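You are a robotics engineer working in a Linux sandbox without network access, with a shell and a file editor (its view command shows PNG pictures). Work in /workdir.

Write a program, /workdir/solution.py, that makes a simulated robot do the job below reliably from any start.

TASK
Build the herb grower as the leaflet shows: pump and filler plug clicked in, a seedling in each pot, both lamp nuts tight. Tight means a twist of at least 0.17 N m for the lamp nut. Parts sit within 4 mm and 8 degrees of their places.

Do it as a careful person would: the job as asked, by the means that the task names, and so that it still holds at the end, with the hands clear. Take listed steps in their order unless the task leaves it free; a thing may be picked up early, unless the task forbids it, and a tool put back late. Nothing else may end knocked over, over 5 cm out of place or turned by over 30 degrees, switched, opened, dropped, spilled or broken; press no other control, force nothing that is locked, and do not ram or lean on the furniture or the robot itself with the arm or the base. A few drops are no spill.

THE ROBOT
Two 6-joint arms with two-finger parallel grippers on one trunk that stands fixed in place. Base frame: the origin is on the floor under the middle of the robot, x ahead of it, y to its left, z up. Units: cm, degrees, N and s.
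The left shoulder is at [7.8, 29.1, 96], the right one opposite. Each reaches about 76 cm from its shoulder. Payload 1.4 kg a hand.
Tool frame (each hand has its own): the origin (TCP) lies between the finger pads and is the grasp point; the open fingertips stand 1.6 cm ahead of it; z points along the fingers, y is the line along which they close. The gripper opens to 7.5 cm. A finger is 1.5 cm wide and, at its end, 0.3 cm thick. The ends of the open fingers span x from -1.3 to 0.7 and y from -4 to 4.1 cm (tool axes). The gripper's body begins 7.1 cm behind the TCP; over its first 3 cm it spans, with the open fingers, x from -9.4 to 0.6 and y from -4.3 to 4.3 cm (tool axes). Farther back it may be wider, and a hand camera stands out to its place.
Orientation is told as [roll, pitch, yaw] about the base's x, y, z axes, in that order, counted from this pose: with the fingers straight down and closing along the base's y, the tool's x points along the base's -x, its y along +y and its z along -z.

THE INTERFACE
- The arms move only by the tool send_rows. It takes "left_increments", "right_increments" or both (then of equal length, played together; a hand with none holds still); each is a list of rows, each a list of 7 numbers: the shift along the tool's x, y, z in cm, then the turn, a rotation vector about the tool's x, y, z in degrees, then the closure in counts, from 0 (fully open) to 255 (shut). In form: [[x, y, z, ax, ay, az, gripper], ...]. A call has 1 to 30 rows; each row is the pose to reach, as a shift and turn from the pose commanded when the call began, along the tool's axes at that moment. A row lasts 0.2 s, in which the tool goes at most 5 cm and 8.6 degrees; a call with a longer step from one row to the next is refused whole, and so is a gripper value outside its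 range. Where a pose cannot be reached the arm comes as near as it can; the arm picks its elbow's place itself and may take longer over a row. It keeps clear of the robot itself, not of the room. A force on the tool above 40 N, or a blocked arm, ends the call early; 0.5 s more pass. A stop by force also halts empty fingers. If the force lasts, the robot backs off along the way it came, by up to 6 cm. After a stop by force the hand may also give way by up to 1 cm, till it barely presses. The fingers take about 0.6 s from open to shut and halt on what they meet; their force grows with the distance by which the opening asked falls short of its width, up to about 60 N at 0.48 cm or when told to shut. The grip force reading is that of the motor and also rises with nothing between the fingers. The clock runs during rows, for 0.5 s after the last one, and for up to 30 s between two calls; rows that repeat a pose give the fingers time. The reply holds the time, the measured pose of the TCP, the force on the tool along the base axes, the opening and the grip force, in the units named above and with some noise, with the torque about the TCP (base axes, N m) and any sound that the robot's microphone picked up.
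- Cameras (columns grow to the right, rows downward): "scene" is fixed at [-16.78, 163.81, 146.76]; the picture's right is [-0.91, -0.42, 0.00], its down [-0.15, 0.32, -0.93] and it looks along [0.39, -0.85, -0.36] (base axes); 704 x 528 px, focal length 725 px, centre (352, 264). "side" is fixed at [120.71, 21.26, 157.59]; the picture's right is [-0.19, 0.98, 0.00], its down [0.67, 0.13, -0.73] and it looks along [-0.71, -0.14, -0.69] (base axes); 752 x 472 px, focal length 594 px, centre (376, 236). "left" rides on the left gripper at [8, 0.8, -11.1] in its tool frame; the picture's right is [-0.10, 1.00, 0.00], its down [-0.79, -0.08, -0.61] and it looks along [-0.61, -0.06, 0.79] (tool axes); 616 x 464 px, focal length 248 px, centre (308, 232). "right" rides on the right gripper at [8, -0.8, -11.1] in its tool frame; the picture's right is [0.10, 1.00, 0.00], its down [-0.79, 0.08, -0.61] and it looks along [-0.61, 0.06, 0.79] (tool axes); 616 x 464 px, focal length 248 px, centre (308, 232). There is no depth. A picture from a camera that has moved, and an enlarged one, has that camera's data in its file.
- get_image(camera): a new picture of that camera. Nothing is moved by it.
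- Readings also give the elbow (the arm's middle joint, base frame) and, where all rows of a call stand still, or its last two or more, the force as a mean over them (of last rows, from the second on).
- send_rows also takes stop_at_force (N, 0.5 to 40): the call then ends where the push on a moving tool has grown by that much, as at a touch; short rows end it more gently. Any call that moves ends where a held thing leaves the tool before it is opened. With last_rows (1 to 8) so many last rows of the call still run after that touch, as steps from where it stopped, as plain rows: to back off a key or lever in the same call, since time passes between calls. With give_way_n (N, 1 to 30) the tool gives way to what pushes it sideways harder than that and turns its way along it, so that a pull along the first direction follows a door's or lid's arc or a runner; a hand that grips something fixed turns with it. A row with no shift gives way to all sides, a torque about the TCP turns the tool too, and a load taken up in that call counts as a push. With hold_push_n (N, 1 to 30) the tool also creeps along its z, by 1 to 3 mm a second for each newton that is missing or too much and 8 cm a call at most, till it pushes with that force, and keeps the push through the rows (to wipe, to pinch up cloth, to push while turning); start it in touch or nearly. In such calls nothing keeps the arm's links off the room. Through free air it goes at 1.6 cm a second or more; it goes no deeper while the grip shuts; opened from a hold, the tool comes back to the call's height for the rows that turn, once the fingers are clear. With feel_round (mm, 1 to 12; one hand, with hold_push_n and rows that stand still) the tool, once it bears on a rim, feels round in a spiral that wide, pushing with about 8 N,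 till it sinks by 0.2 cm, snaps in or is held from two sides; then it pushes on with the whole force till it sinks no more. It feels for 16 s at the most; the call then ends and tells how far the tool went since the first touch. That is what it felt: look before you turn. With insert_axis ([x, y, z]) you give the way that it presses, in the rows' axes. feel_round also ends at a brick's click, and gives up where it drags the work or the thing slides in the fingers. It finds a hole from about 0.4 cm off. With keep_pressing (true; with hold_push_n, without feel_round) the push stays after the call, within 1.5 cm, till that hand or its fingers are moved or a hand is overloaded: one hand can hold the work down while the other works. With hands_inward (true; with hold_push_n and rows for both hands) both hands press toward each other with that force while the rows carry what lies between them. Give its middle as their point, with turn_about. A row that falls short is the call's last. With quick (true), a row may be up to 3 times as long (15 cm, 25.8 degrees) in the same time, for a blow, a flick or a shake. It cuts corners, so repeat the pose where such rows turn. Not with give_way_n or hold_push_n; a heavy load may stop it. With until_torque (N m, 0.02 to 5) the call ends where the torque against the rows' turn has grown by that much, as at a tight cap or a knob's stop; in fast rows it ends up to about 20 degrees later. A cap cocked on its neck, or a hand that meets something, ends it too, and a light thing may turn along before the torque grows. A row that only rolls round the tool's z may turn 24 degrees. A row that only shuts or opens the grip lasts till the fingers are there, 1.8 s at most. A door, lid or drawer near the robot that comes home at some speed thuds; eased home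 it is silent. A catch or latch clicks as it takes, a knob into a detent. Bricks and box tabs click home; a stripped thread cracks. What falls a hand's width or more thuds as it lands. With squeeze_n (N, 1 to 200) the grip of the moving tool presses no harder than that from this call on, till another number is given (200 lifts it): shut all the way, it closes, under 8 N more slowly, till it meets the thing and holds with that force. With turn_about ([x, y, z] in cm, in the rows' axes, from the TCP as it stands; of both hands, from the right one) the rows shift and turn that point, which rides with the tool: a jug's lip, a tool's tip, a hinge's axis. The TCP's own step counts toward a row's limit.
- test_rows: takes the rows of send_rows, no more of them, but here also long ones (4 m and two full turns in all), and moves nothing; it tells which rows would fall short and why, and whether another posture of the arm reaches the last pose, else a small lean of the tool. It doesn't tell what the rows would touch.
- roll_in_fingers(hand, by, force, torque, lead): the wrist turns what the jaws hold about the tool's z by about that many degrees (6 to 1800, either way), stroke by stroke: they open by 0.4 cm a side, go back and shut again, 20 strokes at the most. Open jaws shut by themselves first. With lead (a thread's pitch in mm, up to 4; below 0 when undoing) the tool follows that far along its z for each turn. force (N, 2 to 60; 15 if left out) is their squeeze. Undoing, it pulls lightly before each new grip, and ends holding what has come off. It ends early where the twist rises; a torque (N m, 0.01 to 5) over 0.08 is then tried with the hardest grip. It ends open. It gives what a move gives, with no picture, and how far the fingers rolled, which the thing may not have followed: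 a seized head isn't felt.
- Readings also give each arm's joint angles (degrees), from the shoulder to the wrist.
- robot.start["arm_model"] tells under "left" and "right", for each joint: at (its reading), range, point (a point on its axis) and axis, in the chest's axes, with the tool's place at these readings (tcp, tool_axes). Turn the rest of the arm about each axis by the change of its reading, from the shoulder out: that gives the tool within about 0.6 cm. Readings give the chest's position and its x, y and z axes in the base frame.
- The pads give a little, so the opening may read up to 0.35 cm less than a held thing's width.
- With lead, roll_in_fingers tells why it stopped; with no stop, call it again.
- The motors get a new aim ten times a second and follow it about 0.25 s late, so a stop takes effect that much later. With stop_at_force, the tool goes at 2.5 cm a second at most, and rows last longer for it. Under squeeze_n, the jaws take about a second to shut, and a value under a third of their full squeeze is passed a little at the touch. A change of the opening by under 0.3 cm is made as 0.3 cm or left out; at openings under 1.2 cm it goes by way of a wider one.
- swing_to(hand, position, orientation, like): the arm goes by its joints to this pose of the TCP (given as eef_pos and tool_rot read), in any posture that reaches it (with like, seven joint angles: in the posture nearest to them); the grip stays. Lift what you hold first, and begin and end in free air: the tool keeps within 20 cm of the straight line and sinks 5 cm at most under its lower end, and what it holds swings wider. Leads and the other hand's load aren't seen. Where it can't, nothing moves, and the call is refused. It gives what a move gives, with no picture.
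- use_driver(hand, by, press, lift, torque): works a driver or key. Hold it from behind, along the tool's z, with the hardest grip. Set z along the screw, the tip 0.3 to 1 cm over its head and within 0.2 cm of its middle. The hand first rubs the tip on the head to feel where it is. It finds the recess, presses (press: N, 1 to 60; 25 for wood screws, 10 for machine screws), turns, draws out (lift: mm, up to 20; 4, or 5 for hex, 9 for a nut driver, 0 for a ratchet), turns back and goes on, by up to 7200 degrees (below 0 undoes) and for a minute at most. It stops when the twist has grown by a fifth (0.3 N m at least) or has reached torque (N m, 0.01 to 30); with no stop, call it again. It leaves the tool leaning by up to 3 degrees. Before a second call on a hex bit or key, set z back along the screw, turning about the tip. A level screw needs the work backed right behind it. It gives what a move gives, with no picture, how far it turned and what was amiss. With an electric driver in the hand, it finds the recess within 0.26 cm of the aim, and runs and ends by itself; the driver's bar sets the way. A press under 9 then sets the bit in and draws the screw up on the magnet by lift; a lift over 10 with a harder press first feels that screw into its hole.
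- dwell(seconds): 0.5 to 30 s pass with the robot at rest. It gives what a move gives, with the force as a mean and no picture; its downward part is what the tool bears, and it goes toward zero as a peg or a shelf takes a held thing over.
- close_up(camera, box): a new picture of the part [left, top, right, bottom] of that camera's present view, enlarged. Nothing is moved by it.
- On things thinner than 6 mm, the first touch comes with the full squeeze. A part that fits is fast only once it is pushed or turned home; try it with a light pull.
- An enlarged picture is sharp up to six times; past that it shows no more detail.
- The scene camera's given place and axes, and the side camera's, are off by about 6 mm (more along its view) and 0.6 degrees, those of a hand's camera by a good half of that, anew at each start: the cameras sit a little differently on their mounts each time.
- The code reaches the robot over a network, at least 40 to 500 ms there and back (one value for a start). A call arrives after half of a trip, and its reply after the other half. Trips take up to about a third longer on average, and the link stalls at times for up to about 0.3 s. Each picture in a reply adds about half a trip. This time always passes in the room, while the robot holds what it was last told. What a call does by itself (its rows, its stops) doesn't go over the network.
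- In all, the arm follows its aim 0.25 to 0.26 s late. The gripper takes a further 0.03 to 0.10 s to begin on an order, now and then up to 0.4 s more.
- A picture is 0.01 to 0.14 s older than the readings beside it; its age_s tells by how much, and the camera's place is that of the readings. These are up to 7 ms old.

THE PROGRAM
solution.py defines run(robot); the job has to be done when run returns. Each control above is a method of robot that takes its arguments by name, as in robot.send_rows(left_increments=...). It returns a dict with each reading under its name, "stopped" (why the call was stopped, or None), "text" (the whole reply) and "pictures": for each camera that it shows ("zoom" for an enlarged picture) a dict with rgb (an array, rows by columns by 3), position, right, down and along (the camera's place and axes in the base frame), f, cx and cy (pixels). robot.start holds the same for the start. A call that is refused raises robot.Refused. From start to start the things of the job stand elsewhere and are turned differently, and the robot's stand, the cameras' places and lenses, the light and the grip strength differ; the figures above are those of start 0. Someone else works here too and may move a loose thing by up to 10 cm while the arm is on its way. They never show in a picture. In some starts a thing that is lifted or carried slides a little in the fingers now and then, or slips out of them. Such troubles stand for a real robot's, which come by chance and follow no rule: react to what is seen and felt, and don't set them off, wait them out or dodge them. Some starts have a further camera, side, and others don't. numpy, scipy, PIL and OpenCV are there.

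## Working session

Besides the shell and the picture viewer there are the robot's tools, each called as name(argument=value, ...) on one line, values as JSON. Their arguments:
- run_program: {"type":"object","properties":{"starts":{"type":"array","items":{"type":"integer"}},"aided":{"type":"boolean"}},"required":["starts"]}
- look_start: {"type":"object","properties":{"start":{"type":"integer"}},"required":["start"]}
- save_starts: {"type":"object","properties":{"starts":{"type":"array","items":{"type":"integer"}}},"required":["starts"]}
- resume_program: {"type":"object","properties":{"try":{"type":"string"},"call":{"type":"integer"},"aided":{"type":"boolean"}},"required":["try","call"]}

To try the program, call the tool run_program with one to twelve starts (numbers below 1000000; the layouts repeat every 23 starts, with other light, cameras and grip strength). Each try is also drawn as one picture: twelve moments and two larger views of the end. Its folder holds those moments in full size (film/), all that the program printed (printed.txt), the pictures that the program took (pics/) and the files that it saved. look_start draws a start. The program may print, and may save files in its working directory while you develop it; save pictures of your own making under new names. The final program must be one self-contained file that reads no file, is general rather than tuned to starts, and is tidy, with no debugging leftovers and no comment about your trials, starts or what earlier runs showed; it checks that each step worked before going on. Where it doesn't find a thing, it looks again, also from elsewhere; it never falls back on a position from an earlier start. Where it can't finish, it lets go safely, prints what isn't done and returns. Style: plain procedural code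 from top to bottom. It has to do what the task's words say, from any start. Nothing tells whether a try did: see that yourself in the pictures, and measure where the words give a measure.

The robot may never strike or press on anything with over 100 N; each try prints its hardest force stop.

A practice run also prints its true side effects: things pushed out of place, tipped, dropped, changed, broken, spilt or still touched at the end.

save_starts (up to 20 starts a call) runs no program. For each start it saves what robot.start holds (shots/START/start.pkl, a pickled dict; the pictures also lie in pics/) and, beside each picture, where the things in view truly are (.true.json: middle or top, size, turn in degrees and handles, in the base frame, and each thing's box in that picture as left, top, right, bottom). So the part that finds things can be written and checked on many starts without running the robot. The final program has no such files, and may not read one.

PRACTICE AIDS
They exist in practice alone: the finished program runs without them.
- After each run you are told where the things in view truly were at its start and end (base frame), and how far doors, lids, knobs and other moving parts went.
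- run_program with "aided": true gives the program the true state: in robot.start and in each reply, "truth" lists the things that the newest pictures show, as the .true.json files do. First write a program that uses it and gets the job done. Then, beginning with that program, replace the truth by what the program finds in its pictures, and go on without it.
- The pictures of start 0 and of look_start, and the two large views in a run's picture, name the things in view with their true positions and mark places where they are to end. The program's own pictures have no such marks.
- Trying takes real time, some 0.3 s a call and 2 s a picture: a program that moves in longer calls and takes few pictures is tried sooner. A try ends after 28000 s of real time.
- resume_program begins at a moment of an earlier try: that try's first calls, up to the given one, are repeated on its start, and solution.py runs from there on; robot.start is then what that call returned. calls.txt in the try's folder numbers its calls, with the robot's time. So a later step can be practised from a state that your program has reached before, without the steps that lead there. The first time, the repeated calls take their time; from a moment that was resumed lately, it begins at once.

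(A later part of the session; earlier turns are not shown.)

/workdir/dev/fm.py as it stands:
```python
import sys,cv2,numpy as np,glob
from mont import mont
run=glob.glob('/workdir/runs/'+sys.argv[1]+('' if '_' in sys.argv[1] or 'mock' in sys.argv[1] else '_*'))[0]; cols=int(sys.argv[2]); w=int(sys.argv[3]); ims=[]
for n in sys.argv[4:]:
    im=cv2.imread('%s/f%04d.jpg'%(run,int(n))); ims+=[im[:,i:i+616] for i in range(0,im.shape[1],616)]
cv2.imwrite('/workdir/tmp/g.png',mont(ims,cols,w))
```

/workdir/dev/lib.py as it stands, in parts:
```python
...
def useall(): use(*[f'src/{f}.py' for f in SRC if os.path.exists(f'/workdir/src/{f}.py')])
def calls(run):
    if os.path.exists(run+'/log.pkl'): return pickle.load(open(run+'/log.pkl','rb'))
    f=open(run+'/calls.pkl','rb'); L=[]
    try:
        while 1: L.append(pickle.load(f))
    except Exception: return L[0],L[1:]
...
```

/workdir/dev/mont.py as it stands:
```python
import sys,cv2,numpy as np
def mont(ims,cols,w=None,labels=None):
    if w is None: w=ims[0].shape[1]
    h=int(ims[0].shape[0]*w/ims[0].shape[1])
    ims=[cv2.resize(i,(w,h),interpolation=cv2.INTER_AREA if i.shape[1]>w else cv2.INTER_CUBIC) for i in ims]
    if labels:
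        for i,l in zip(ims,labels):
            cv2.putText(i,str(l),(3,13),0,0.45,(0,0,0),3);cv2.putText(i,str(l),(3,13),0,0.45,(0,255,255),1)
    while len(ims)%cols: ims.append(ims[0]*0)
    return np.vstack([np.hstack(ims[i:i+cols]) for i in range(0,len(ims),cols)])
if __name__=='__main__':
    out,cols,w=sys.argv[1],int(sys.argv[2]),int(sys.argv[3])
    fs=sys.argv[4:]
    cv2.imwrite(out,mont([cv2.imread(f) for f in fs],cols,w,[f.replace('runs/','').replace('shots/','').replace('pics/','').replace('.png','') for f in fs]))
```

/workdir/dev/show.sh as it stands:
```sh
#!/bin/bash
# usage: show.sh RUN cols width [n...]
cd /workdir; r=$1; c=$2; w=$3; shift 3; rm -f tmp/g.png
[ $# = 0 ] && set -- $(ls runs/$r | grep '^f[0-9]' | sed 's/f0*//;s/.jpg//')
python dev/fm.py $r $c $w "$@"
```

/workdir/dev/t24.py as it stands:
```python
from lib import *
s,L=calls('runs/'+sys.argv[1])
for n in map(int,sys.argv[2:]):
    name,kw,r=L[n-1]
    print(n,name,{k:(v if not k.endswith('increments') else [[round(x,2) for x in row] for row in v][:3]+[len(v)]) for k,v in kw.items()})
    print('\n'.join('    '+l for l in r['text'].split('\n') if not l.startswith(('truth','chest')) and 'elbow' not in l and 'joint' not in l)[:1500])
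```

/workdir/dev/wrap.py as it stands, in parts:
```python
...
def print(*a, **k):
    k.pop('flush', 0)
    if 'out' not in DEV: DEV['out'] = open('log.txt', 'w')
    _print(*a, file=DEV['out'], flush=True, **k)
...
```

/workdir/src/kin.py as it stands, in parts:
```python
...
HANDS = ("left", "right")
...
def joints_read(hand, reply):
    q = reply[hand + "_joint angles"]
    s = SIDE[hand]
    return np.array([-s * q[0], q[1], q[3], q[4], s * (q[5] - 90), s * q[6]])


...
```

```bash
cd /workdir && cat runs/045_start0/solution.py; ls runs/043_start0 runs/046_start0; cat runs/046_start0/printed.txt runs/043_start0/printed.txt | cut -c1-400 | head -40; ls runs | grep -E "^04[0-7]"
```

```text
import os
def run(robot):
    def g(cs, sq):
        return robot.send_rows(right_increments=[[0,0,0,0,0,0,c] for c in cs], squeeze_n=sq)
    n = len(os.listdir('/workdir/tmp/cnt')); open('/workdir/tmp/cnt/%d' % n, 'w')
    c0, c, sq = ((146, 255, 1), (146, 158, 1), (149, 255, 2))[n]
    out = []
    for i in range(30):
        r0 = g([c0], 200); r = g([c], sq)
        out.append('%.2f>%.2f/%.1f(%.1f)%s' % (r0['right_grip_width'], r['right_grip_width'], r['right_grip_force'], r['time']-r0['time'], '!' if r['stopped'] else ''))
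        g([100 + i % 10], 200)
    print(c0, c, sq, *out)
runs/043_start0:
calls.txt
film.png
printed.txt
solution.py

runs/046_start0:
calls.txt
film.png
printed.txt
solution.py
149 255 2 3.06>2.70/5.9(1.5) 3.12>2.79/4.6(0.9) 3.09>2.82/2.4(1.0) 3.12>2.79/4.1(1.0) 3.09>2.82/2.6(1.0) 3.12>2.79/3.8(0.9) 3.09>2.76/4.5(1.0) 3.15>2.82/3.1(1.0) 3.12>2.85/1.1(0.9) 3.15>2.79/3.5(1.0) 3.09>2.76/4.5(0.8) 3.06>2.76/5.5(0.9) 3.15>2.82/3.6(1.0) 3.12>2.79/4.5(1.0) 3.09>2.76/5.3(0.9) 3.15>2.82/2.7(1.0) 3.12>2.79/4.0(1.0) 3.09>2.82/2.7(0.9) 3.12>2.79/3.9(1.0) 3.09>2.76/5.0(1.0) 3.15>2.67/
158 10 2 3.18>2.85/5.2(1.0s)!>5.3 2.97>2.88/4.8(0.9s)!>4.4 3.18>2.85/4.6(1.0s)!>5.2 3.06>2.88/0.1(1.3s)>0.0 3.09>2.79/0.0(1.3s)>0.1 3.18>2.79/0.1(0.8s)>0.1 3.00>2.61/0.1(0.8s)>0.1 3.21>2.82/0.1(1.3s)>0.1 3.12>2.82/0.0(1.2s)>0.0 3.12>2.73/0.0(1.3s)>0.3
159 10 2 3.03>2.79/0.1(1.3s)>0.1 2.91>2.82/0.0(1.3s)>0.0 2.91>2.91/0.1(1.2s)>0.0 3.12>2.82/0.0(0.8s)>0.0 3.03>2.61/0.0(0.8s)>0.1 3.03>2.73/0.0(0.8s)>0.0 3.12>2.82/0.0(0.8s)>0.0 3.12>2.82/0.0(1.3s)>0.0 3.03>2.61/0.0(1.2s)>2.4 3.09>2.79/0.1(1.3s)>0.0
159 10 1 2.91>2.79/0.1(1.3s)>0.0 2.91>2.82/0.0(1.3s)>0.2 2.91>2.82/0.0(1.3s)>0.1 3.00>2.64/0.0(1.3s)>0.2 3.06>2.67/0.0(0.8s)>0.1 3.18>2.76/0.1(0.8s)>0.1 2.97>2.88/0.1(1.3s)>0.1 3.18>2.88/0.1(1.3s)>0.1 3.18>2.76/0.0(0.8s)>0.1 3.06>2.67/0.0(1.3s)>0.1
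158 9 2 3.18>2.76/0.1(1.3s)>0.0 2.97>2.88/0.1(1.3s)>0.1 3.18>2.88/0.1(1.3s)>0.0 3.06>2.67/0.1(0.8s)>0.1 3.09>2.67/0.2(0.8s)>0.1 2.97>2.88/0.1(1.3s)>0.0 2.97>2.88/0.1(1.3s)>0.1 3.18>2.88/0.0(1.3s)>0.1 3.09>2.79/0.1(1.3s)>0.0 3.09>2.79/0.0(0.8s)>0.0
158 11 2 3.00>2.61/0.0(0.8s)>0.0 3.21>2.91/0.1(1.3s)>0.1 3.21>2.79/0.2(1.3s)>0.1 3.09>2.70/0.1(1.3s)>0.0 3.00>2.91/0.1(1.3s)>0.1 3.21>2.79/0.0(0.8s)>0.1 3.21>2.79/0.2(1.3s)>0.0 3.21>2.91/0.1(1.3s)>0.1 3.12>2.82/0.0(1.3s)>0.0 3.12>2.73/0.2(1.3s)>0.1
161 10 2 2.91>2.82/0.0(1.3s)>0.1 3.12>2.73/0.1(0.8s)>0.1 2.91>2.61/0.0(1.3s)>0.0 3.12>2.73/0.1(1.2s)>0.0 3.03>2.64/0.2(1.3s)>0.1 3.03>2.64/0.1(0.8s)>0.1 2.94>2.55/0.0(0.8s)>0.0 2.94>2.55/0.0(0.8s)>0.0 2.85>2.76/0.1(1.3s)>0.1 3.09>2.67/0.0(1.3s)>0.0
159 10 3 2.97>2.67/0.0(1.2s)>0.1 3.00>2.70/0.1(0.8s)>0.1 3.18>2.88/0.1(0.8s)>0.1 3.09>2.79/0.1(0.8s)>0.1 3.09>2.79/0.0(0.8s)>0.1 3.18>2.79/0.1(1.3s)>0.1 3.18>2.88/0.1(1.3s)>0.2 3.21>2.79/0.1(1.3s)>0.0 3.09>2.79/0.1(1.3s)>0.0 3.09>2.79/0.1(1.3s)>0.0
040_start0
041_start0
042_start0
043_start0
044_start0
045_start0
046_start0
047_start2
```

```bash
cd /workdir && awk '/take seedling/{p=1} /take post|site/{p=0} p' runs/048_start20/log.txt | grep -vE "WATCH|refit" | cut -c1-150 | head -24; ls runs/048_start20/*.pkl | tr '\n' ' '
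```

```text
[288 464s] take seedling right 21.0 [ 37.07 -36.25  77.26] tilt 0 tool [ 0.22 -0.6  -0.77] rest False
[293 483s]    home [-0.03 -0.21 -0.06 -0.35 -0.06  0.15] [-0.9 -0.3  1.1]
[294 484s]    home [-0.07 -0.07  0.05 -0.09  0.12  0.12] [2.  0.7 0.3]
[295 486s]    home [-0.14 -0.01 -0.05  0.01  0.14 -0.1 ] [-0.5  0.5  2. ]
[296 486s]    home [ 0.03 -0.    0.05  0.02  0.06 -0.14] [0.8 1.4 1.2]
[297 487s]    fingers 3.2 0.1 [ 0.53  0.45 -0.08]
[298 488s]    fingers 2.88 5.0 [1.18 0.55 0.4 ]
[299 489s]    fingers 2.88 4.7 [0.63 0.14 1.1 ]
[300 491s] kept holding seedling
[303 496s]   slip? held 0.81 best 0.00 (0.0, 3.818191820832846e-06)
[304 499s]    home [-0.19  0.16 -0.33 -0.3  -0.25  0.35] [-0.2 -0.2  2.1]
[305 500s]    home [ 0.06  0.01  0.23  0.12 -0.06  0.02] [5.6 4.2 0.8]
[306 501s]    home [ 0.13  0.    0.17  0.21 -0.16 -0.08] [-2.1 -2.5  0.4]
[307 503s] down [ 0.05 -0.14 -0.34 -0.16  0.29 -0.18] [ 0.  -0.3  1.6]
[308 504s]    fingers 3.76 0.1 [-1.92 -1.96 -0.11]
[309 505s]    fingers 3.76 0.0 [-1.28 -1.58  0.07]
[312 506s] seat seedling [0.11 0.01 0.04] [-0.44 -0.54  0.19]
[312 506s] kept STEP
[314 506s] take seedling right 20.56 [ 52.54 -42.08  77.25] tilt 0 tool [ 0.38 -0.43 -0.82] rest False
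[318 520s]    home [-0.05 -0.03 -0.33 -0.08  0.08 -0.2 ] [ 1.6 -0.1 -0.1]
[319 520s]    home [-0.01 -0.07 -0.14 -0.05  0.21 -0.18] [ 0.9 -1.3  0.4]
[320 522s]    home [-0.08 -0.13 -0.13 -0.1   0.28  0.05] [0.2 0.2 1. ]
[321 522s]    home [0.03 0.01 0.04 0.16 0.08 0.11] [-1.9 -0.4  0. ]
[322 524s]    fingers 3.2 0.0 [-1.8   0.45  0.42]
runs/048_start20/calls.pkl runs/048_start20/state_122.pkl runs/048_start20/state_139.pkl runs/048_start20/state_151.pkl runs/048_start20/state_171.pkl runs/048_start20/state_182.pkl runs/048_start20/state_199.pkl runs/048_start20/state_210.pkl runs/048_start20/state_221.pkl runs/048_start20/state_232.pkl runs/048_start20/state_242.pkl runs/048_start20/state_254.pkl runs/048_start20/state_265.pkl runs/048_start20/state_275.pkl runs/048_start20/state_286.pkl runs/048_start20/state_300.pkl runs/048_start20/state_312.pkl runs/048_start20/state_325.pkl runs/048_start20/state_338.pkl runs/048_start20/state_351.pkl runs/048_start20/state_362.pkl runs/048_start20/state_375.pkl runs/048_start20/state_388.pkl runs/048_start20/state_419.pkl runs/048_start20/state_435.pkl runs/048_start20/state_465.pkl runs/048_start20/state_477.pkl runs/048_start20/state_508.pkl runs/048_start20/state_517.pkl runs/048_start20/state_529.pkl runs/048_start20/state_541.pkl runs/048_start20/state_630.pkl runs/048_start20/state_693.pkl runs/048_start20/state_77.pkl runs/048_start20/state_771.pkl 
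```

```bash
cd /workdir && for s in 3 6 16 20 21 1 14 15 19 13 18; do echo == $s; awk '/kept holding bar/{p=1} /seat bar/{if(p){print; exit}} p' runs/048_start$s/log.txt | grep -E "peck|kept|down|seat bar|TROUBLE" | cut -c1-150 | head -30; done
```

```text
== 3
[516 794s] kept holding bar
[525 808s]  peck [-0.  0.] touch [0.39 0.   0.1 ] landed [ 0.41  0.27 -0.05] [-4.7 -0.1  2.2]
[527 812s]  peck [ 0.03 -0.09] touch [0.15 0.   0.04] landed [ 0.17  0.16 -0.03] [ 0.2 -0.6  3.3]
[529 816s]  peck [-0.07  0.01] touch [-0.06  0.07  0.01] landed [-0.02  0.26 -0.05] [ 2.8 -0.6  3.6]
[531 820s]  peck [0.07 0.13] touch [0.12 0.1  0.02] landed [ 0.2   0.35 -0.05] [-3.5 -0.5  3.8]
[536 828s]  peck [-0. -0.] touch [-0.01 -0.   -0.02] landed [ 0.07  0.14 -0.05] [ 2.5 -0.4  3. ]
[538 832s]  peck [-0.06  0.23] touch [-0.04  0.19  0.03] landed [ 0.03  0.33 -0.02] [2.2 0.9 4.6]
[540 836s]  peck [ 0.12 -0.08] touch [-0.27 -0.19 -1.11] landed [-0.44 -0.19 -1.95] [-0.9  0.2 -0.6]
[540 836s] kept first stud
[547 846s]  peck [-0.  0.] touch [-0.14  0.2  -0.2 ] landed [-0.08  0.22 -0.61] [ 4.1 -1.2  1.9]
[548 847s] down [-0.08 -0.08 -0.28 -1.38  0.79 -0.23] [-0.6 -0.2  1.9]
[553 851s] seat bar [0.47 0.03 0.33] [-0.9   0.79  0.07]
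== 6
[569 954s] kept holding bar
[578 970s]  peck [ 0. -0.] touch [ 0.05 -0.07 -0.42] landed [-0.21 -0.18 -1.7 ] [ 0.6 -0.1 -0.1]
[578 970s] kept first stud
[584 979s]  peck [ 0. -0.] touch [-0.18  0.15  0.03] landed [ 0.21 -0.07 -1.09] [-3.7 -0.1  1.4]
[585 980s] down [-0.07 -0.47 -0.12 -1.12  0.81 -0.62] [0.9 0.  0.8]
[590 985s] seat bar [-0.06 -0.05  0.48] [ 0.22 -1.31  0.09]
== 16
[551 815s] kept holding bar
[559 828s]  peck [-0. -0.] touch [-0.4  -0.21 -0.84] landed [-0.52 -0.28 -1.75] [4.7 2.1 0.8]
[559 828s] kept first stud
[565 836s]  peck [ 0. -0.] touch [-0.38  0.17  0.01] landed [-0.17  0.22 -0.54] [-4.  -2.6  0.5]
[567 841s]  peck [-0.03  0.09] touch [-0.41  0.1  -0.24] landed [-0.07  0.09 -0.72] [-6.9 -2.8 -0.7]
[568 842s] down [ 0.09 -0.37 -0.45 -1.04 -0.55 -0.75] [2.9 1.9 1.7]
[573 847s] seat bar [0.38 0.04 0.18] [-13.07   0.34  -1.05]
== 20
[508 809s] kept holding bar
[517 824s]  peck [ 0. -0.] touch [-0.05 -0.06 -0.52] landed [-0.63 -0.17 -1.94] [-1.1  0.1 -2.8]
[517 824s] kept first stud
[523 833s]  peck [ 0. -0.] touch [-0.01 -0.02 -0.61] landed [-0.09 -0.14 -2.17] [-1.2  0.2 -0.3]
[524 834s] down [-0.04 -0.23  0.29 -0.14  0.57 -0.43] [ 1.1  0.1 -0.4]
[529 838s] seat bar [0.16 0.01 0.01] [-0.15 -0.08  0.32]
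== 21
[536 913s] kept holding bar
[545 927s]  peck [-0. -0.] touch [ 0.03  0.08 -0.67] landed [-0.27  0.42 -1.86] [-2.3 -1.8 -3.1]
[545 927s] kept first stud
[551 936s]  peck [-0. -0.] touch [ 0.08 -0.03  0.04] landed [-0.23 -0.57 -1.85] [-2.   0.4 -1.5]
[552 937s] down [-0.16 -0.19  0.02 -0.31  0.32  0.12] [ 0.1  0.  -0.3]
[557 941s] seat bar [-0.08  0.1   0.05] [-0.42  0.06  0.01]
== 1
[741 1110s] kept holding bar
[750 1124s]  peck [-0. -0.] touch [-0.12 -0.29 -0.59] landed [-0.33 -0.4  -1.82] [-0.7  0.1 -0.5]
[750 1124s] kept first stud
[756 1132s]  peck [-0. -0.] touch [0.02 0.26 0.11] landed [ 0.08  0.42 -0.34] [-3.2 -2.1  0.3]
[758 1136s]  peck [-0.03  0.09] touch [-0.07 -0.22 -0.81] landed [ 0.13 -0.43 -2.05] [2.1 1.6 1. ]
[759 1137s] down [-0.03 -0.3   0.27 -0.07  0.17 -0.41] [-4.2 -1.7 -2.2]
[764 1141s] seat bar [ 0.12  0.15 -0.01] [-0.33 -0.09  0.94]
== 14
[539 1014s] kept holding bar
[548 1031s]  peck [ 0. -0.] touch [-0.3  -0.06 -0.71] landed [-0.52 -0.32 -1.87] [ 2.4  1.3 -0.1]
[548 1031s] kept first stud
[554 1041s]  peck [ 0. -0.] touch [-0.03 -0.08 -0.75] landed [ 0.1  -0.37 -2.17] [-5.8 -1.9 -0.1]
[555 1042s] down [ 0.01 -0.18  0.32 -0.11  0.27 -0.53] [-1.1 -0.8 -2.1]
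[560 1047s] seat bar [-0.21  0.02 -0.02] [ 0.09 -0.03 -0.36]
== 15
[784 1402s] kept holding bar
[793 1419s]  peck [-0. -0.] touch [-0.25 -0.1  -0.53] landed [-0.54 -0.21 -1.96] [-5.8 -1.8 -1.7]
[793 1419s] kept first stud
[799 1428s]  peck [-0. -0.] touch [ 0.11 -0.1  -0.87] landed [ 0.12 -0.28 -2.07] [2.6 0.4 1.6]
[800 1429s] down [-0.11 -0.36  0.23 -0.36  0.69 -0.4 ] [3.4 0.2 0.1]
[805 1433s] seat bar [0.11 0.09 0.  ] [-0.23  0.02  0.05]
== 19
[501 788s] kept holding bar
[511 802s]  peck [-0. -0.] touch [-0.44 -0.14 -0.61] landed [-0.63 -0.12 -1.75] [-4.  -1.1 -1. ]
[511 802s] kept first stud
[517 810s]  peck [ 0. -0.] touch [ 0.06 -0.21 -1.15] landed [ 0.08 -0.31 -2.16] [-2.  -1.   0.1]
[518 812s] down [-0.04 -0.22  0.28 -0.32  0.43 -0.02] [ 1.6 -0.7  0.2]
[523 815s] seat bar [ 0.18 -0.17 -0.01] [-0.07 -0.07  0.02]
== 13
[554 841s] kept holding bar
[564 855s]  peck [-0. -0.] touch [-0.18 -0.29 -0.98] landed [-0.27 -0.24 -1.92] [2.1 2.2 0.8]
[564 855s] kept first stud
[570 863s]  peck [-0. -0.] touch [ 0.02 -0.21 -0.85] landed [ 0.24 -0.35 -2.  ] [5.2 2.6 0.7]
[571 865s] down [ 0.03 -0.24  0.26 -0.07 -0.07 -0.19] [-4.7 -1.2 -2.4]
[576 868s] seat bar [ 0.18 -0.12  0.  ] [-0.36  0.02 -0.71]
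== 18
[597 976s] kept holding bar
[607 990s]  peck [-0. -0.] touch [-0.39 -0.07 -1.17] landed [-0.58 -0.17 -1.93] [2.9 1.5 0.5]
[607 990s] kept first stud
[613 999s]  peck [ 0. -0.] touch [-0.07 -0.01 -0.72] landed [-0.01 -0.12 -2.09] [-5.8 -2.8 -1. ]
[614 1001s] down [-0.12 -0.03  0.31 -0.16  0.36 -0.17] [-2.1 -1.1 -0.8]
[619 1005s] seat bar [-0.08 -0.05 -0.01] [-0.41 -0.02 -0.17]
```

```bash
cd /workdir && awk '/^\[41[0-9] /{p=1} p' runs/048_start17/log.txt | grep -vE "^Trouble|home|WATCH|fingers" | cut -c1-210 | head -120
```

```text
[411 615s] kept holding post
[415 630s]   slip? held 0.77 best 0.78 (0.3470189319416149, 0.43844862171773497)
[415 630s]   refit post n153 m0.94 w0.82 err [ 0.17 -0.17  0.05] tilt 1.5/1 | tank n54 m0.87 w0.62 err [-0.01 -0.13 -0.06] tilt 0.1/0 |
[419 634s]   slip? held 0.78 best 0.80 (0.13422953460301001, 0.23765594833220857)
[419 634s]   refit post n147 m0.87 w0.76 err [ 0.06 -0.05 -0.06] tilt 0.7/1 | tank n79 m0.34 w0.24 err [-0.06  0.33 -0.06] tilt 0.1/0 |
[419 634s] TROUBLE the tank isn't where it was
[419 634s] kept STEP
[422 638s]   refit tank n120 m0.82 w0.57 err [-0.08 -0.07 -0.06] tilt 0.1/0 |
[422 638s] kept holding post
[425 640s]   slip? held 0.84 best 0.00 (0.06523058696284578, 0.3274611347678739)
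[425 640s]   refit post n146 m0.92 w0.77 err [ 0.05 -0.08 -0.08] tilt 0.6/1 | tank n59 m0.97 w0.63 err [-0.09 -0.09 -0.06] tilt 0.1/0 |
[429 644s]   slip? held 0.83 best 0.00 (0.09693282488790714, 0.37905867631983786)
[429 644s]   refit post n141 m0.91 w0.60 err [ 0.15 -0.17 -0.12] tilt 0.8/1 | tank n75 m0.34 w0.25 err [-0.11  0.33 -0.07] tilt 0.1/0 |
[429 644s] TROUBLE the tank isn't where it was
[429 644s] kept STEP
[432 648s]   refit tank n100 m0.85 w0.58 err [-0.12 -0.09 -0.07] tilt 0.1/0 |
[434 656s]   slip? held 0.88 best 0.00 (0.07844117676739962, 0.3298271263292861)
[434 656s]   refit post n130 m0.99 w0.73 err [-0.02  0.03 -0.04] tilt 90.2/91 |
[440 663s]   refit post n177 m0.95 w0.64 err [-0.09  0.02 -0.  ] tilt 89.8/90 |
[440 663s] site [ 38.49 -15.02  75.26] 21.36 21.75
[440 663s] site [ 51.46 -35.23  75.08] 20.91 20.91
[440 663s] take post right 30.54 [ 49.11 -43.48  74.7 ] tilt 89 tool [ 0.17  0.05 -0.98] rest False
[443 673s]   refit post n178 m0.97 w0.65 err [-0.06 -0.   -0.  ] tilt 89.5/90 |
[451 682s] kept holding post
[455 693s]   slip? held 0.75 best 0.79 (0.9742322804394689, 3.971029411114808)
[455 693s]   refit post n146 m0.93 w0.73 err [ 0.13 -0.21 -0.11] tilt 0.9/1 | tank n53 m0.46 w0.32 err [-0.14  0.22 -0.07] tilt 0.1/0 |
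[459 697s]   slip? held 0.81 best 0.00 (0.07979499638723156, 0.4023016475417498)
[459 697s]   refit post n137 m0.91 w0.59 err [ 0.12 -0.19 -0.19] tilt 0.9/1 | tank n71 m0.31 w0.23 err [-0.17  0.32 -0.07] tilt 0.1/0 |
[459 697s] TROUBLE a pose is out of the right arm's reach
[459 697s] kept STEP
[463 702s]   refit tank n72 m0.86 w0.59 err [-0.15 -0.02 -0.07] tilt 0.1/0 |
[463 702s] kept holding post
[463 702s] TROUBLE the post can't be put there as it is held
[463 702s] kept STEP
[466 706s]   refit tank n130 m0.79 w0.55 err [-0.15 -0.1  -0.07] tilt 0.1/0 |
[469 720s]   slip? held 0.89 best 0.00 (0.0715048976960394, 0.438138225425598)
[469 720s]   refit post n129 m0.99 w0.73 err [0.18 0.24 0.09] tilt 89.6/90 |
[474 726s]   refit post n171 m0.97 w0.65 err [-0.03  0.1  -0.  ] tilt 90.0/90 |
[474 726s] site [ 38.49 -15.02  75.26] 21.36 21.75
[474 726s] site [ 51.46 -35.23  75.08] 21.18 21.18
[474 726s] take post right 30.64 [ 49.37 -43.2   74.7 ] tilt 89 tool [-0.12 -0.13 -0.98] rest False
[477 734s]   refit post n178 m0.97 w0.65 err [ 0.01  0.04 -0.  ] tilt 89.8/90 |
[483 742s] kept holding post
[487 752s]   slip? held 0.78 best 0.73 (1.09705231200172, 9.221969141273611)
[487 752s]   refit post n148 m0.90 w0.72 err [ 0.31 -0.27 -0.18] tilt 1.1/1 | tank n54 m0.45 w0.32 err [-0.18  0.2  -0.07] tilt 0.1/0 |
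[488 753s] TROUBLE a pose is out of the right arm's reach
[488 753s] kept STEP
[491 756s]   refit tank n82 m0.87 w0.61 err [-0.14 -0.12 -0.07] tilt 0.1/0 |
[491 756s] kept holding post
[494 758s]   slip? held 0.82 best 0.00 (0.14915676146122836, 0.7569953167826422)
[494 758s]   refit post n130 m0.92 w0.60 err [ 0.18 -0.15 -0.08] tilt 0.8/1 | tank n56 m0.98 w0.62 err [-0.16 -0.01 -0.07] tilt 0.1/0 |
[498 762s]   slip? held 0.85 best 0.00 (0.14994258028519275, 0.7031526135880056)
[498 762s]   refit post n149 m0.93 w0.85 err [ 0.01 -0.02 -0.02] tilt 0.6/1 | tank n71 m0.31 w0.23 err [-0.18  0.33 -0.07] tilt 0.1/0 |
[498 762s] TROUBLE a pose is out of the right arm's reach
[498 762s] kept STEP
[501 766s]   refit tank n72 m0.84 w0.60 err [-0.17 -0.08 -0.07] tilt 0.1/0 |
[504 778s]   slip? held 0.82 best 0.00 (0.06825081792559438, 0.390706816497414)
[504 778s]   refit post n127 m0.92 w0.73 err [-0.05 -0.07 -0.06] tilt 89.8/90 |
[510 785s]   refit post n178 m0.94 w0.65 err [-0.01  0.03 -0.  ] tilt 89.8/90 |
[510 785s] site [ 38.49 -15.02  75.26] 21.36 21.75
[510 785s] site [ 51.46 -35.23  75.08] 20.91 20.91
[510 785s] take post right 30.53 [ 46.29 -42.57  74.7 ] tilt 89 tool [ 0.14 -0.11 -0.98] rest False
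[513 795s]   refit post n179 m0.96 w0.65 err [-0.01  0.06 -0.  ] tilt 89.6/90 |
[520 803s] kept holding post
[524 815s]   slip? held 0.82 best 0.00 (0.0, 0.0)
[524 815s]   refit post n132 m0.91 w0.59 err [ 0.   -0.03  0.06] tilt 1.2/1 | tank n53 m0.41 w0.31 err [-0.18  0.22 -0.07] tilt 0.1/0 |
[528 819s]   slip? held 0.83 best 0.00 (0.19813234366849763, 0.7790933388800312)
[528 819s]   refit post n145 m0.91 w0.83 err [ 0.35 -0.24 -0.58] tilt 0.9/1 | tank n58 m0.29 w0.19 err [-0.13  0.25 -0.07] tilt 0.1/0 |
[528 819s] TROUBLE a pose is out of the right arm's reach
[528 819s] kept STEP
[531 822s]   refit tank n68 m0.86 w0.60 err [-0.18 -0.11 -0.07] tilt 0.1/0 |
[531 822s] kept holding post
[532 824s] resync (0.8110130205895445, 1.0460214990665528)
[535 825s]   slip? held 0.83 best 0.00 (0.06621043224187205, 0.34194286114468997)
[535 825s]   refit post n132 m0.92 w0.60 err [-0.07 -0.03 -0.14] tilt 1.7/2 | tank n52 m0.42 w0.29 err [-0.2   0.3  -0.07] tilt 0.1/0 |
[539 829s]   slip? held 0.85 best 0.00 (0.1219014243432188, 0.5603178552738713)
[539 829s]   refit post n146 m0.89 w0.78 err [ 0.17 -0.1  -0.5 ] tilt 0.4/0 | tank n62 m0.29 w0.19 err [-0.13  0.29 -0.07] tilt 0.1/0 |
[539 829s] TROUBLE a pose is out of the right arm's reach
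Not done: post, bar, nut, because a pose is out of the right arm's reach.
[544 845s]   slip? held 0.84 best 0.00 (0.07064681013947226, 0.3737800781079921)
[544 845s]   refit post n132 m0.95 w0.73 err [-0.09  0.11 -0.02] tilt 89.8/90 |
[550 852s]   refit post n182 m0.93 w0.65 err [-0.03 -0.06 -0.  ] tilt 89.7/90 |
[551 856s] END 3
FINAL plug [ 0.1 -0.1  8.7] 0 | pot [10.5 -0.2  5.3] 0 | pot [-5.1  0.   5.3] 0 | pot [-10.5   0.    5.3] 0 | pot [5.4 0.1 5.3] 0 | tank [0. 0. 3.] 0 | bar [ 7.5 14.8  0.8] 0 | nut [42.8 -0.5  0.2] 32 | post [4
```

```bash
cd /workdir && dev/show.sh 048_start17 1 1232 415 419 429 && echo ok
```

```text
ok
```

View /workdir/tmp/g.png

```text
read_image /workdir/tmp/g.png failed: ret.returncode=1, ret.stderr=b'convert: the picture is 1232x5568 pixels; each side may be at most 4096\n'
```

```bash
cd /workdir && cat dev/fm.py; python -c "
import cv2,numpy as np
cv2.imwrite('tmp/g.png',np.vstack([cv2.imread('runs/048_start17/f%04d.jpg'%n) for n in (415,419,429)]))"
```

```text
import sys,cv2,numpy as np,glob
from mont import mont
run=glob.glob('/workdir/runs/'+sys.argv[1]+('' if '_' in sys.argv[1] or 'mock' in sys.argv[1] else '_*'))[0]; cols=int(sys.argv[2]); w=int(sys.argv[3]); ims=[]
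for n in sys.argv[4:]:
    im=cv2.imread('%s/f%04d.jpg'%(run,int(n))); ims+=[im[:,i:i+616] for i in range(0,im.shape[1],616)]
cv2.imwrite('/workdir/tmp/g.png',mont(ims,cols,w))
```

View /workdir/tmp/g.png

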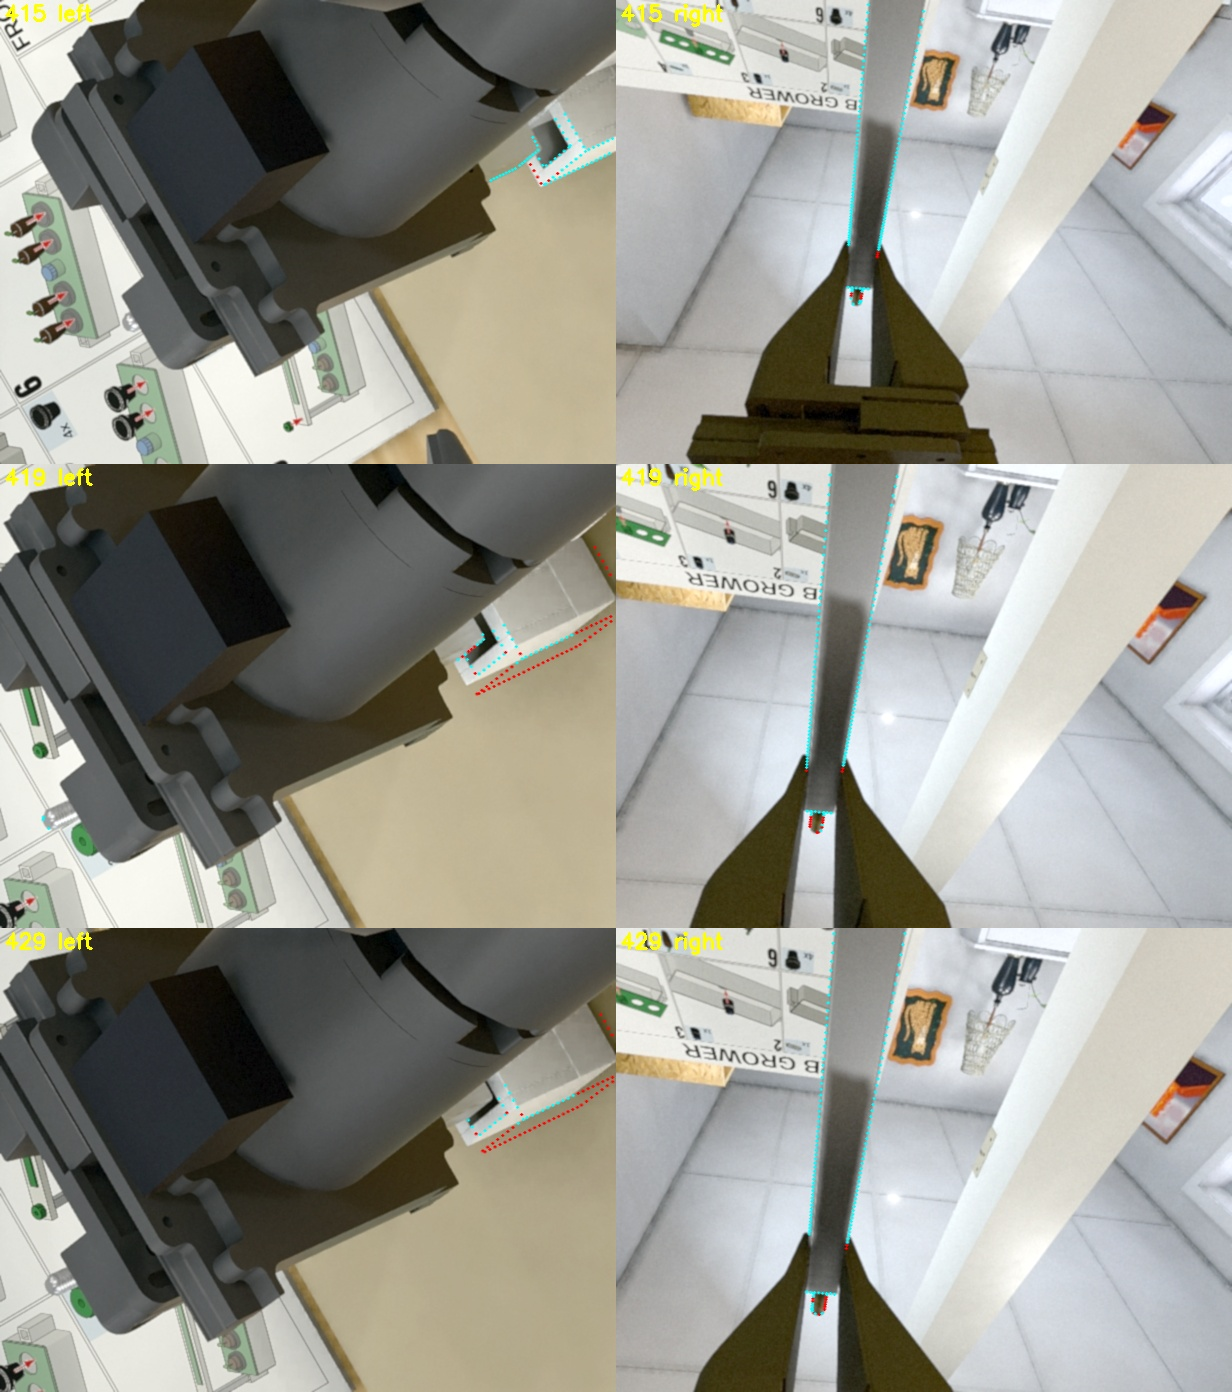

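```bash
cd /workdir && sed -n 1,140p src/kin.py | grep -n -E "JOINT_LOW|JOINT_HIGH|def leeway" ; sed -n '/def leeway/,/^$/p;/def joints_for/,/^$/p' src/kin.py; python dev/t24.py 048_start17 456 457 485 | cut -c1-220; cat > dev/t29.py <<'E'
from lib import *
useall()
s,L=calls('runs/'+sys.argv[1])
for n in map(int,sys.argv[2:]):
    r=L[n-1][2]
    print(n,*[(h,joints_read(h,r).round(),r[h+'_eef_pos']) for h in HANDS])
E
python dev/t29.py 048_start17 413 417 453 457 485 496
```

```text
78:JOINT_LOW = np.array([-140.0, -88.0, 18.0, -88.0, -88.0, -118.0])
79:JOINT_HIGH = np.array([140.0, 118.0, 175.0, 88.0, 88.0, 118.0])
138:def leeway(q):
140:    return np.nan_to_num(np.minimum(q - JOINT_LOW, JOINT_HIGH - q), nan=-99)
def joints_for(hand, T):
    """Joint angles that give a tool pose, or each of many. They are not numbers where it is out of reach."""
    x, z = T[..., :3, 0].T, T[..., :3, 2].T
    k = (T[..., :3, 3] - ARM_BASE[hand]).T - HAND * z - CRANK * x
    azimuth = np.arctan2(k[1], k[0])
    c, s = np.cos(azimuth), np.sin(azimuth)
    slope = np.arctan2(z[0] * c + z[1] * s, z[2]) % (2 * math.pi)
    swing = np.arcsin((z[1] * c - z[0] * s) * 0.999999)
    r, h = np.hypot(k[0], k[1]) - SHOULDER_OUT - WRIST * np.sin(slope), k[2] - WRIST * np.cos(slope)
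    cosine = (r * r + h * h - UPPER_ARM ** 2 - FOREARM ** 2) / (2 * UPPER_ARM * FOREARM)
    bend = np.arccos(np.where(np.abs(cosine) < 1, cosine, np.nan))
    lift = np.arctan2(r, h) - np.arctan2(FOREARM * np.sin(bend), UPPER_ARM + FOREARM * np.cos(bend))
    x_out, x_across = x[0] * c + x[1] * s, x[1] * c - x[0] * s
    x_ahead = -x_out * np.cos(slope) + x[2] * np.sin(slope)
    x_side = x_across * np.cos(swing) - (x_out * np.sin(slope) + x[2] * np.cos(slope)) * np.sin(swing)
    elbow = bend + math.radians(ELBOW_ZERO)
    return np.degrees([azimuth, lift, elbow, slope - lift - elbow, swing, np.arctan2(-x_side, -x_ahead)]).T

def leeway(q):
    """How far each joint is from the nearer end of its range."""
    return np.nan_to_num(np.minimum(q - JOINT_LOW, JOINT_HIGH - q), nan=-99)
456 send_rows {'right_increments': [[0.03, 0.24, -0.24, 0.31, -0.67, -0.34, 244], 1]}
    time: 694.9
    left_eef_pos: [30.0, 29.92, 111.07]
    left_tool_rot: [-47.4, 2.0, 48.8]
    left_ft_force: [-0.5, 0.4, 0.4]
    left_moment: [-0.01, -0.06, 0.0]
    left_grip_width: 3.7
    left_grip_force: 0.2
    right_eef_pos: [51.42, 23.2, 94.99]
    right_tool_rot: [175.6, -81.5, -176.8]
    right_ft_force: [-1.9, -3.8, 0.6]
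    right_moment: [0.03, 0.0, -0.04]
    right_grip_width: 1.3
    right_grip_force: 52.9
457 send_rows {'right_increments': [[0.12, 0.4, -0.29, -1.19, 0.23, -1.37, 244], [0.12, 0.4, -0.29, -1.19, 0.23, -1.37, 244], [0.12, 0.4, -0.29, -1.19, 0.23, -1.37, 244], 9]}
    time: 697.3
    left_eef_pos: [30.0, 29.92, 111.07]
    left_tool_rot: [-47.4, 2.0, 48.8]
    left_ft_force: [0.7, -0.6, -0.3]
    left_moment: [0.03, -0.01, -0.01]
    left_grip_width: 3.7
    left_grip_force: 0.0
    right_eef_pos: [51.22, 23.17, 93.93]
    right_tool_rot: [179.2, -81.3, 180.0]
    right_ft_force: [0.1, 0.6, -0.1]
    right_moment: [0.02, 0.01, -0.02]
    right_grip_width: 1.3
    right_grip_force: 53.2
485 send_rows {'right_increments': [[1.94, 2.36, -1.19, -1.98, -1.69, -2.77, 244], [3.89, 4.57, -2.66, -3.79, -3.39, -5.35, 244], [5.84, 6.59, -4.39, -5.42, -5.06, -7.74, 244], 11]}
    time: 751.5
    left_eef_pos: [29.99, 29.91, 112.59]
    left_tool_rot: [-47.4, 1.9, 48.7]
    left_ft_force: [-0.4, -0.9, -0.7]
    left_moment: [0.0, 0.01, -0.01]
    left_grip_width: 3.7
    left_grip_force: 0.1
    right_eef_pos: [51.82, 23.02, 95.2]
    right_tool_rot: [173.5, -81.7, -174.3]
    right_ft_force: [1.1, 1.1, -0.3]
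    right_moment: [0.04, -0.01, 0.02]
    right_grip_width: 1.3
    right_grip_force: 53.1
413 ('left', array([ 33., -14., 100.,  79., -46.,  23.]), [29.99, 29.92, 111.07]) ('right', array([ 62.,  83.,  32., -42., -61.,  14.]), [51.7, 22.69, 94.71])
417 ('left', array([ 33., -14., 100.,  79., -46.,  23.]), [30.0, 29.92, 111.07]) ('right', array([ 62.,  87.,  28., -44., -61.,  16.]), [51.57, 22.88, 93.49])
453 ('left', array([ 33., -14., 100.,  79., -46.,  23.]), [29.99, 29.92, 111.07]) ('right', array([ 62.,  84.,  29., -39., -62.,  14.]), [51.35, 23.09, 94.88])
457 ('left', array([ 33., -14., 100.,  79., -46.,  23.]), [30.0, 29.92, 111.07]) ('right', array([ 62.,  88.,  24., -40., -62.,  16.]), [51.22, 23.17, 93.93])
485 ('left', array([ 33., -13.,  96.,  83., -46.,  23.]), [29.99, 29.91, 112.59]) ('right', array([ 62.,  86.,  24., -38., -61.,  14.]), [51.82, 23.02, 95.2])
496 ('left', array([ 33., -13.,  96.,  83., -46.,  23.]), [29.96, 29.91, 112.59]) ('right', array([ 62.,  88.,  24., -41., -61.,  16.]), [51.52, 22.99, 93.47])
```

```bash
cd /workdir && for s in 1 15; do echo == $s; grep -vE "^Trouble|home|WATCH|fingers|refit|slip|kept" runs/048_start$s/log.txt | awk '/found/{p=1} /seat pump/{exit} p' | grep -vE "^      " | cut -c1-200 | head -60; done
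```

```text
== 1
[77 135s] found 
   tank m0.86 w0.85 1 err [-0.03 -0.07 -0.12] tilt 0.0/0 
   deck m0.96 w0.94 1 err [ 0.05 -0.04 -0.11] tilt 0.0/0 
   bar m0.99 w0.99 1 err [-0.04 -0.07 -0.13] tilt 0.0/0 
   plug m0.99 w0.96 1 err [ 0.02 -0.06 -0.12] tilt 0.0/0 
   nut m0.92 w0.93 1 err [-18.53 -10.99  -1.01] tilt 0.0/0 
   nut m0.98 w0.95 1 err [-0.06 -0.03 -0.11] tilt 0.0/0 
   pot m0.80 w0.78 1 err [-0.04 -0.03  0.01] tilt 75.0/75 
   pot m0.95 w0.87 1 err [-0.02 -0.09  0.01] tilt 75.0/75 
   pot m0.96 w0.96 1 err [ 0.03 -0.07 -0.09] tilt 0.0/0 
   pot m1.00 w0.98 1 err [ 0.02 -0.02 -0.09] tilt 0.0/0 
   pump m0.97 w0.94 0 err [ 0.08 -0.04 -0.2 ] tilt 92.4/92 
   seedling m0.98 w0.92 1 err [-0.02 -0.   -0.04] tilt 0.0/0 
   seedling m0.96 w0.91 1 err [-0.07 -0.04 -0.06] tilt 0.0/0 
   seedling m0.97 w0.93 1 err [-0.1  -0.01 -0.06] tilt 0.0/0 
   seedling m0.93 w0.73 1 err [-0.11  0.04 -0.06] tilt 0.0/0 
   post m0.69 w0.67 1 err [-0.11 -0.03 -0.11] tilt 90.0/90 
   post m0.71 w0.63 1 err [-0.07 -0.03 -0.12] tilt 90.0/90
[79 135s] TROUBLE no way was found to get the pump to its seat
[89 146s] looked 4 missing [] pump err [ 0.11 -0.06 -0.22] tilt 95.8/92
[89 146s] TROUBLE no way was found to get the pump to its seat
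[98 158s] looked 4 missing [] pump err [ 0.05 -0.1  -0.02] tilt 92.0/92
   plan pump 55.8 179 
[98 158s] take pump left 55.8 [59.45 57.6  75.28] tilt 92 tool [ 0.22  0.14 -0.96] rest [45.07 35.89 76.26]
   plan pump 35.1 143 
[114 181s] take pump left 35.13 [42.87 36.82 76.18] tilt 92 tool [ 0.71 -0.34 -0.62] rest [42.73 13.19 74.78]
[129 207s] take pump left 18.27 [42.73 13.34 77.02] tilt 0 tool [ 0.06  0.06 -1.  ] rest False
    STOP stopped in row 6 (left hand): the held thing left the tool; the commanded pose is now the measured one
[139 219s] TROUBLE stopped in row 6 (left hand): the held thing left the tool; the commanded pose is now the measured one
[153 234s] looked 4 missing [] pump err [ 0.07 -0.01 -0.08] tilt 0.0/0
[153 234s] take pump left 18.27 [42.47 13.39 77.02] tilt 0 tool [ 0.   -0.09 -1.  ] rest False
[174 260s]  peck [ 0.43 -0.25] touch [ 0.43 -0.25  0.08] landed [ 0.42 -0.27  0.03] [ 4.4 -2.1  2.8]
[176 264s]  peck [0. 0.] touch [-0.12  0.01 -0.06] landed [-0.1   0.1  -0.11] [-3.6  2.4  1.4]
[178 268s]  peck [-0.01 -0.09] touch [ 0.01 -0.1   0.01] landed [ 0.01 -0.08 -0.1 ] [-3.5  1.8  2.4]
[180 272s]  peck [-0.05  0.05] touch [ 0.01  0.09 -0.04] landed [-0.07  0.07 -0.1 ] [-2.3  1.3  1.4]
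[182 275s]  peck [0.12 0.08] touch [0.08 0.05 0.17] landed [ 0.17 -0.   -0.06] [ 1.8 -1.   2.9]
[187 282s]  peck [ 0.43 -0.25] touch [ 0.47 -0.36  0.05] landed [ 0.64 -0.43 -0.07] [ 2.7 -0.4  3.6]
[189 286s]  peck [-0. -0.] touch [ 0.04  0.03 -0.2 ] landed [ 0.05  0.05 -0.62] [ 2.7 -1.3  1.1]
[190 288s]  pressed 12 [ 0.06 -0.13 -0.02 -0.25  0.03  0.01] [-4.6  2.6 -1.2] False
    #191 heard: snap
[191 290s]  pressed 22 [ 0.04 -0.2   0.25 -0.65 -0.05  0.05] [-6.4  3.3 -0.3] True
== 15
[77 156s] found 
   tank m0.76 w0.79 1 err [-0.03 -0.09 -0.03] tilt 0.0/0 
   deck m0.91 w0.95 1 err [ 0.01 -0.09  0.03] tilt 0.0/0 
   bar m0.98 w0.98 1 err [-0.01 -0.11 -0.01] tilt 0.0/0 
   plug m0.93 w0.94 1 err [ 0.05 -0.04 -0.01] tilt 0.0/0 
   nut m0.98 w0.93 1 err [-16.47  22.9    0.91] tilt 0.0/0 
   nut m0.93 w0.83 1 err [-0.05 -0.2   0.01] tilt 0.0/0 
   pot m0.94 w0.92 1 err [ 0.02 -0.07  0.04] tilt 0.0/0 
   pot m0.93 w0.88 1 err [-0.01 -0.01  0.03] tilt 0.0/0 
   pot m0.98 w0.96 1 err [ 0.01 -0.07  0.03] tilt 0.0/0 
   pot m0.99 w0.97 1 err [-0.01 -0.02  0.  ] tilt 0.0/0 
   seedling m0.99 w0.95 0 err [-0.07 -0.08  0.25] tilt 1.4/0 
   seedling m0.95 w0.88 1 err [-0.08 -0.12  0.07] tilt 0.0/0 
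   seedling m0.89 w0.79 1 err [-0.04 -0.1   0.07] tilt 0.0/0 
   seedling m0.83 w0.71 1 err [-0.08 -0.09  0.06] tilt 0.0/0 
   pump m0.86 w0.82 0 err [ 0.05  0.01 -0.15] tilt 93.3/92 
   post m0.82 w0.64 1 err [ 0.05 -0.12  0.01] tilt 90.0/90 
   post m0.65 w0.57 1 err [-0.02 -0.11  0.02] tilt 90.0/90
[79 156s] TROUBLE no way was found to get the pump to its seat
[89 171s] looked 4 missing [] pump err [ 0.05 -0.06 -0.14] tilt 93.3/92
[89 171s] TROUBLE no way was found to get the pump to its seat
[98 184s] looked 4 missing [] pump err [ 0.04 -0.06 -0.06] tilt 97.2/92
[98 184s] TROUBLE no way was found to get the pump to its seat
[107 198s] looked 4 missing [] pump err [ 0.06 -0.05 -0.23] tilt 95.0/92
[107 198s] TROUBLE no way was found to get the pump to its seat
[116 210s] looked 4 missing [] pump err [-0.01 -0.07  0.11] tilt 92.0/92
   plan pump 52.6 199 
[116 210s] take pump left 52.62 [45.49 51.83 75.41] tilt 91 tool [-0.01 -0.26 -0.96] rest [42.79 52.58 75.49]
[135 242s] TROUBLE the pump isn't where it was
[144 253s] looked 4 missing [] pump err [ 0.02 -0.1  -0.18] tilt 98.3/92
   plan pump 36.4 193 
[144 253s] take pump left 36.4 [40.82 53.5  75.12] tilt 98 tool [ 0.53 -0.6  -0.6 ] rest [37.9  53.53 74.01]
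[161 286s] take pump left 18.19 [37.89 53.5  76.24] tilt 0 tool [-0.02  0.08 -1.  ] rest False
[179 318s]  peck [-0.48  0.13] touch [-0.39  0.15  0.06] landed [-0.41  0.17 -0.02] [ 2.1 -0.9  5.8]
[181 322s]  peck [-0. -0.] touch [0.   0.01 0.16] landed [ 0.02  0.08 -0.52] [ 1.8 -1.9  0.8]
[183 327s]  peck [-0.01  0.09] touch [-0.08  0.1  -0.01] landed [ 0.   -0.02 -0.52] [ 2.4 -0.6  2.1]
[190 338s]  pressed 12 [ 0.06  0.12  0.02  0.17  0.03 -0.03] [-5.3  3.   0.7] False
    #191 heard: snap
[191 340s]  pressed 22 [ 0.16  0.29  0.14 -0.04 -0.7   0.19] [-5.1  2.1 -0.1] True
```

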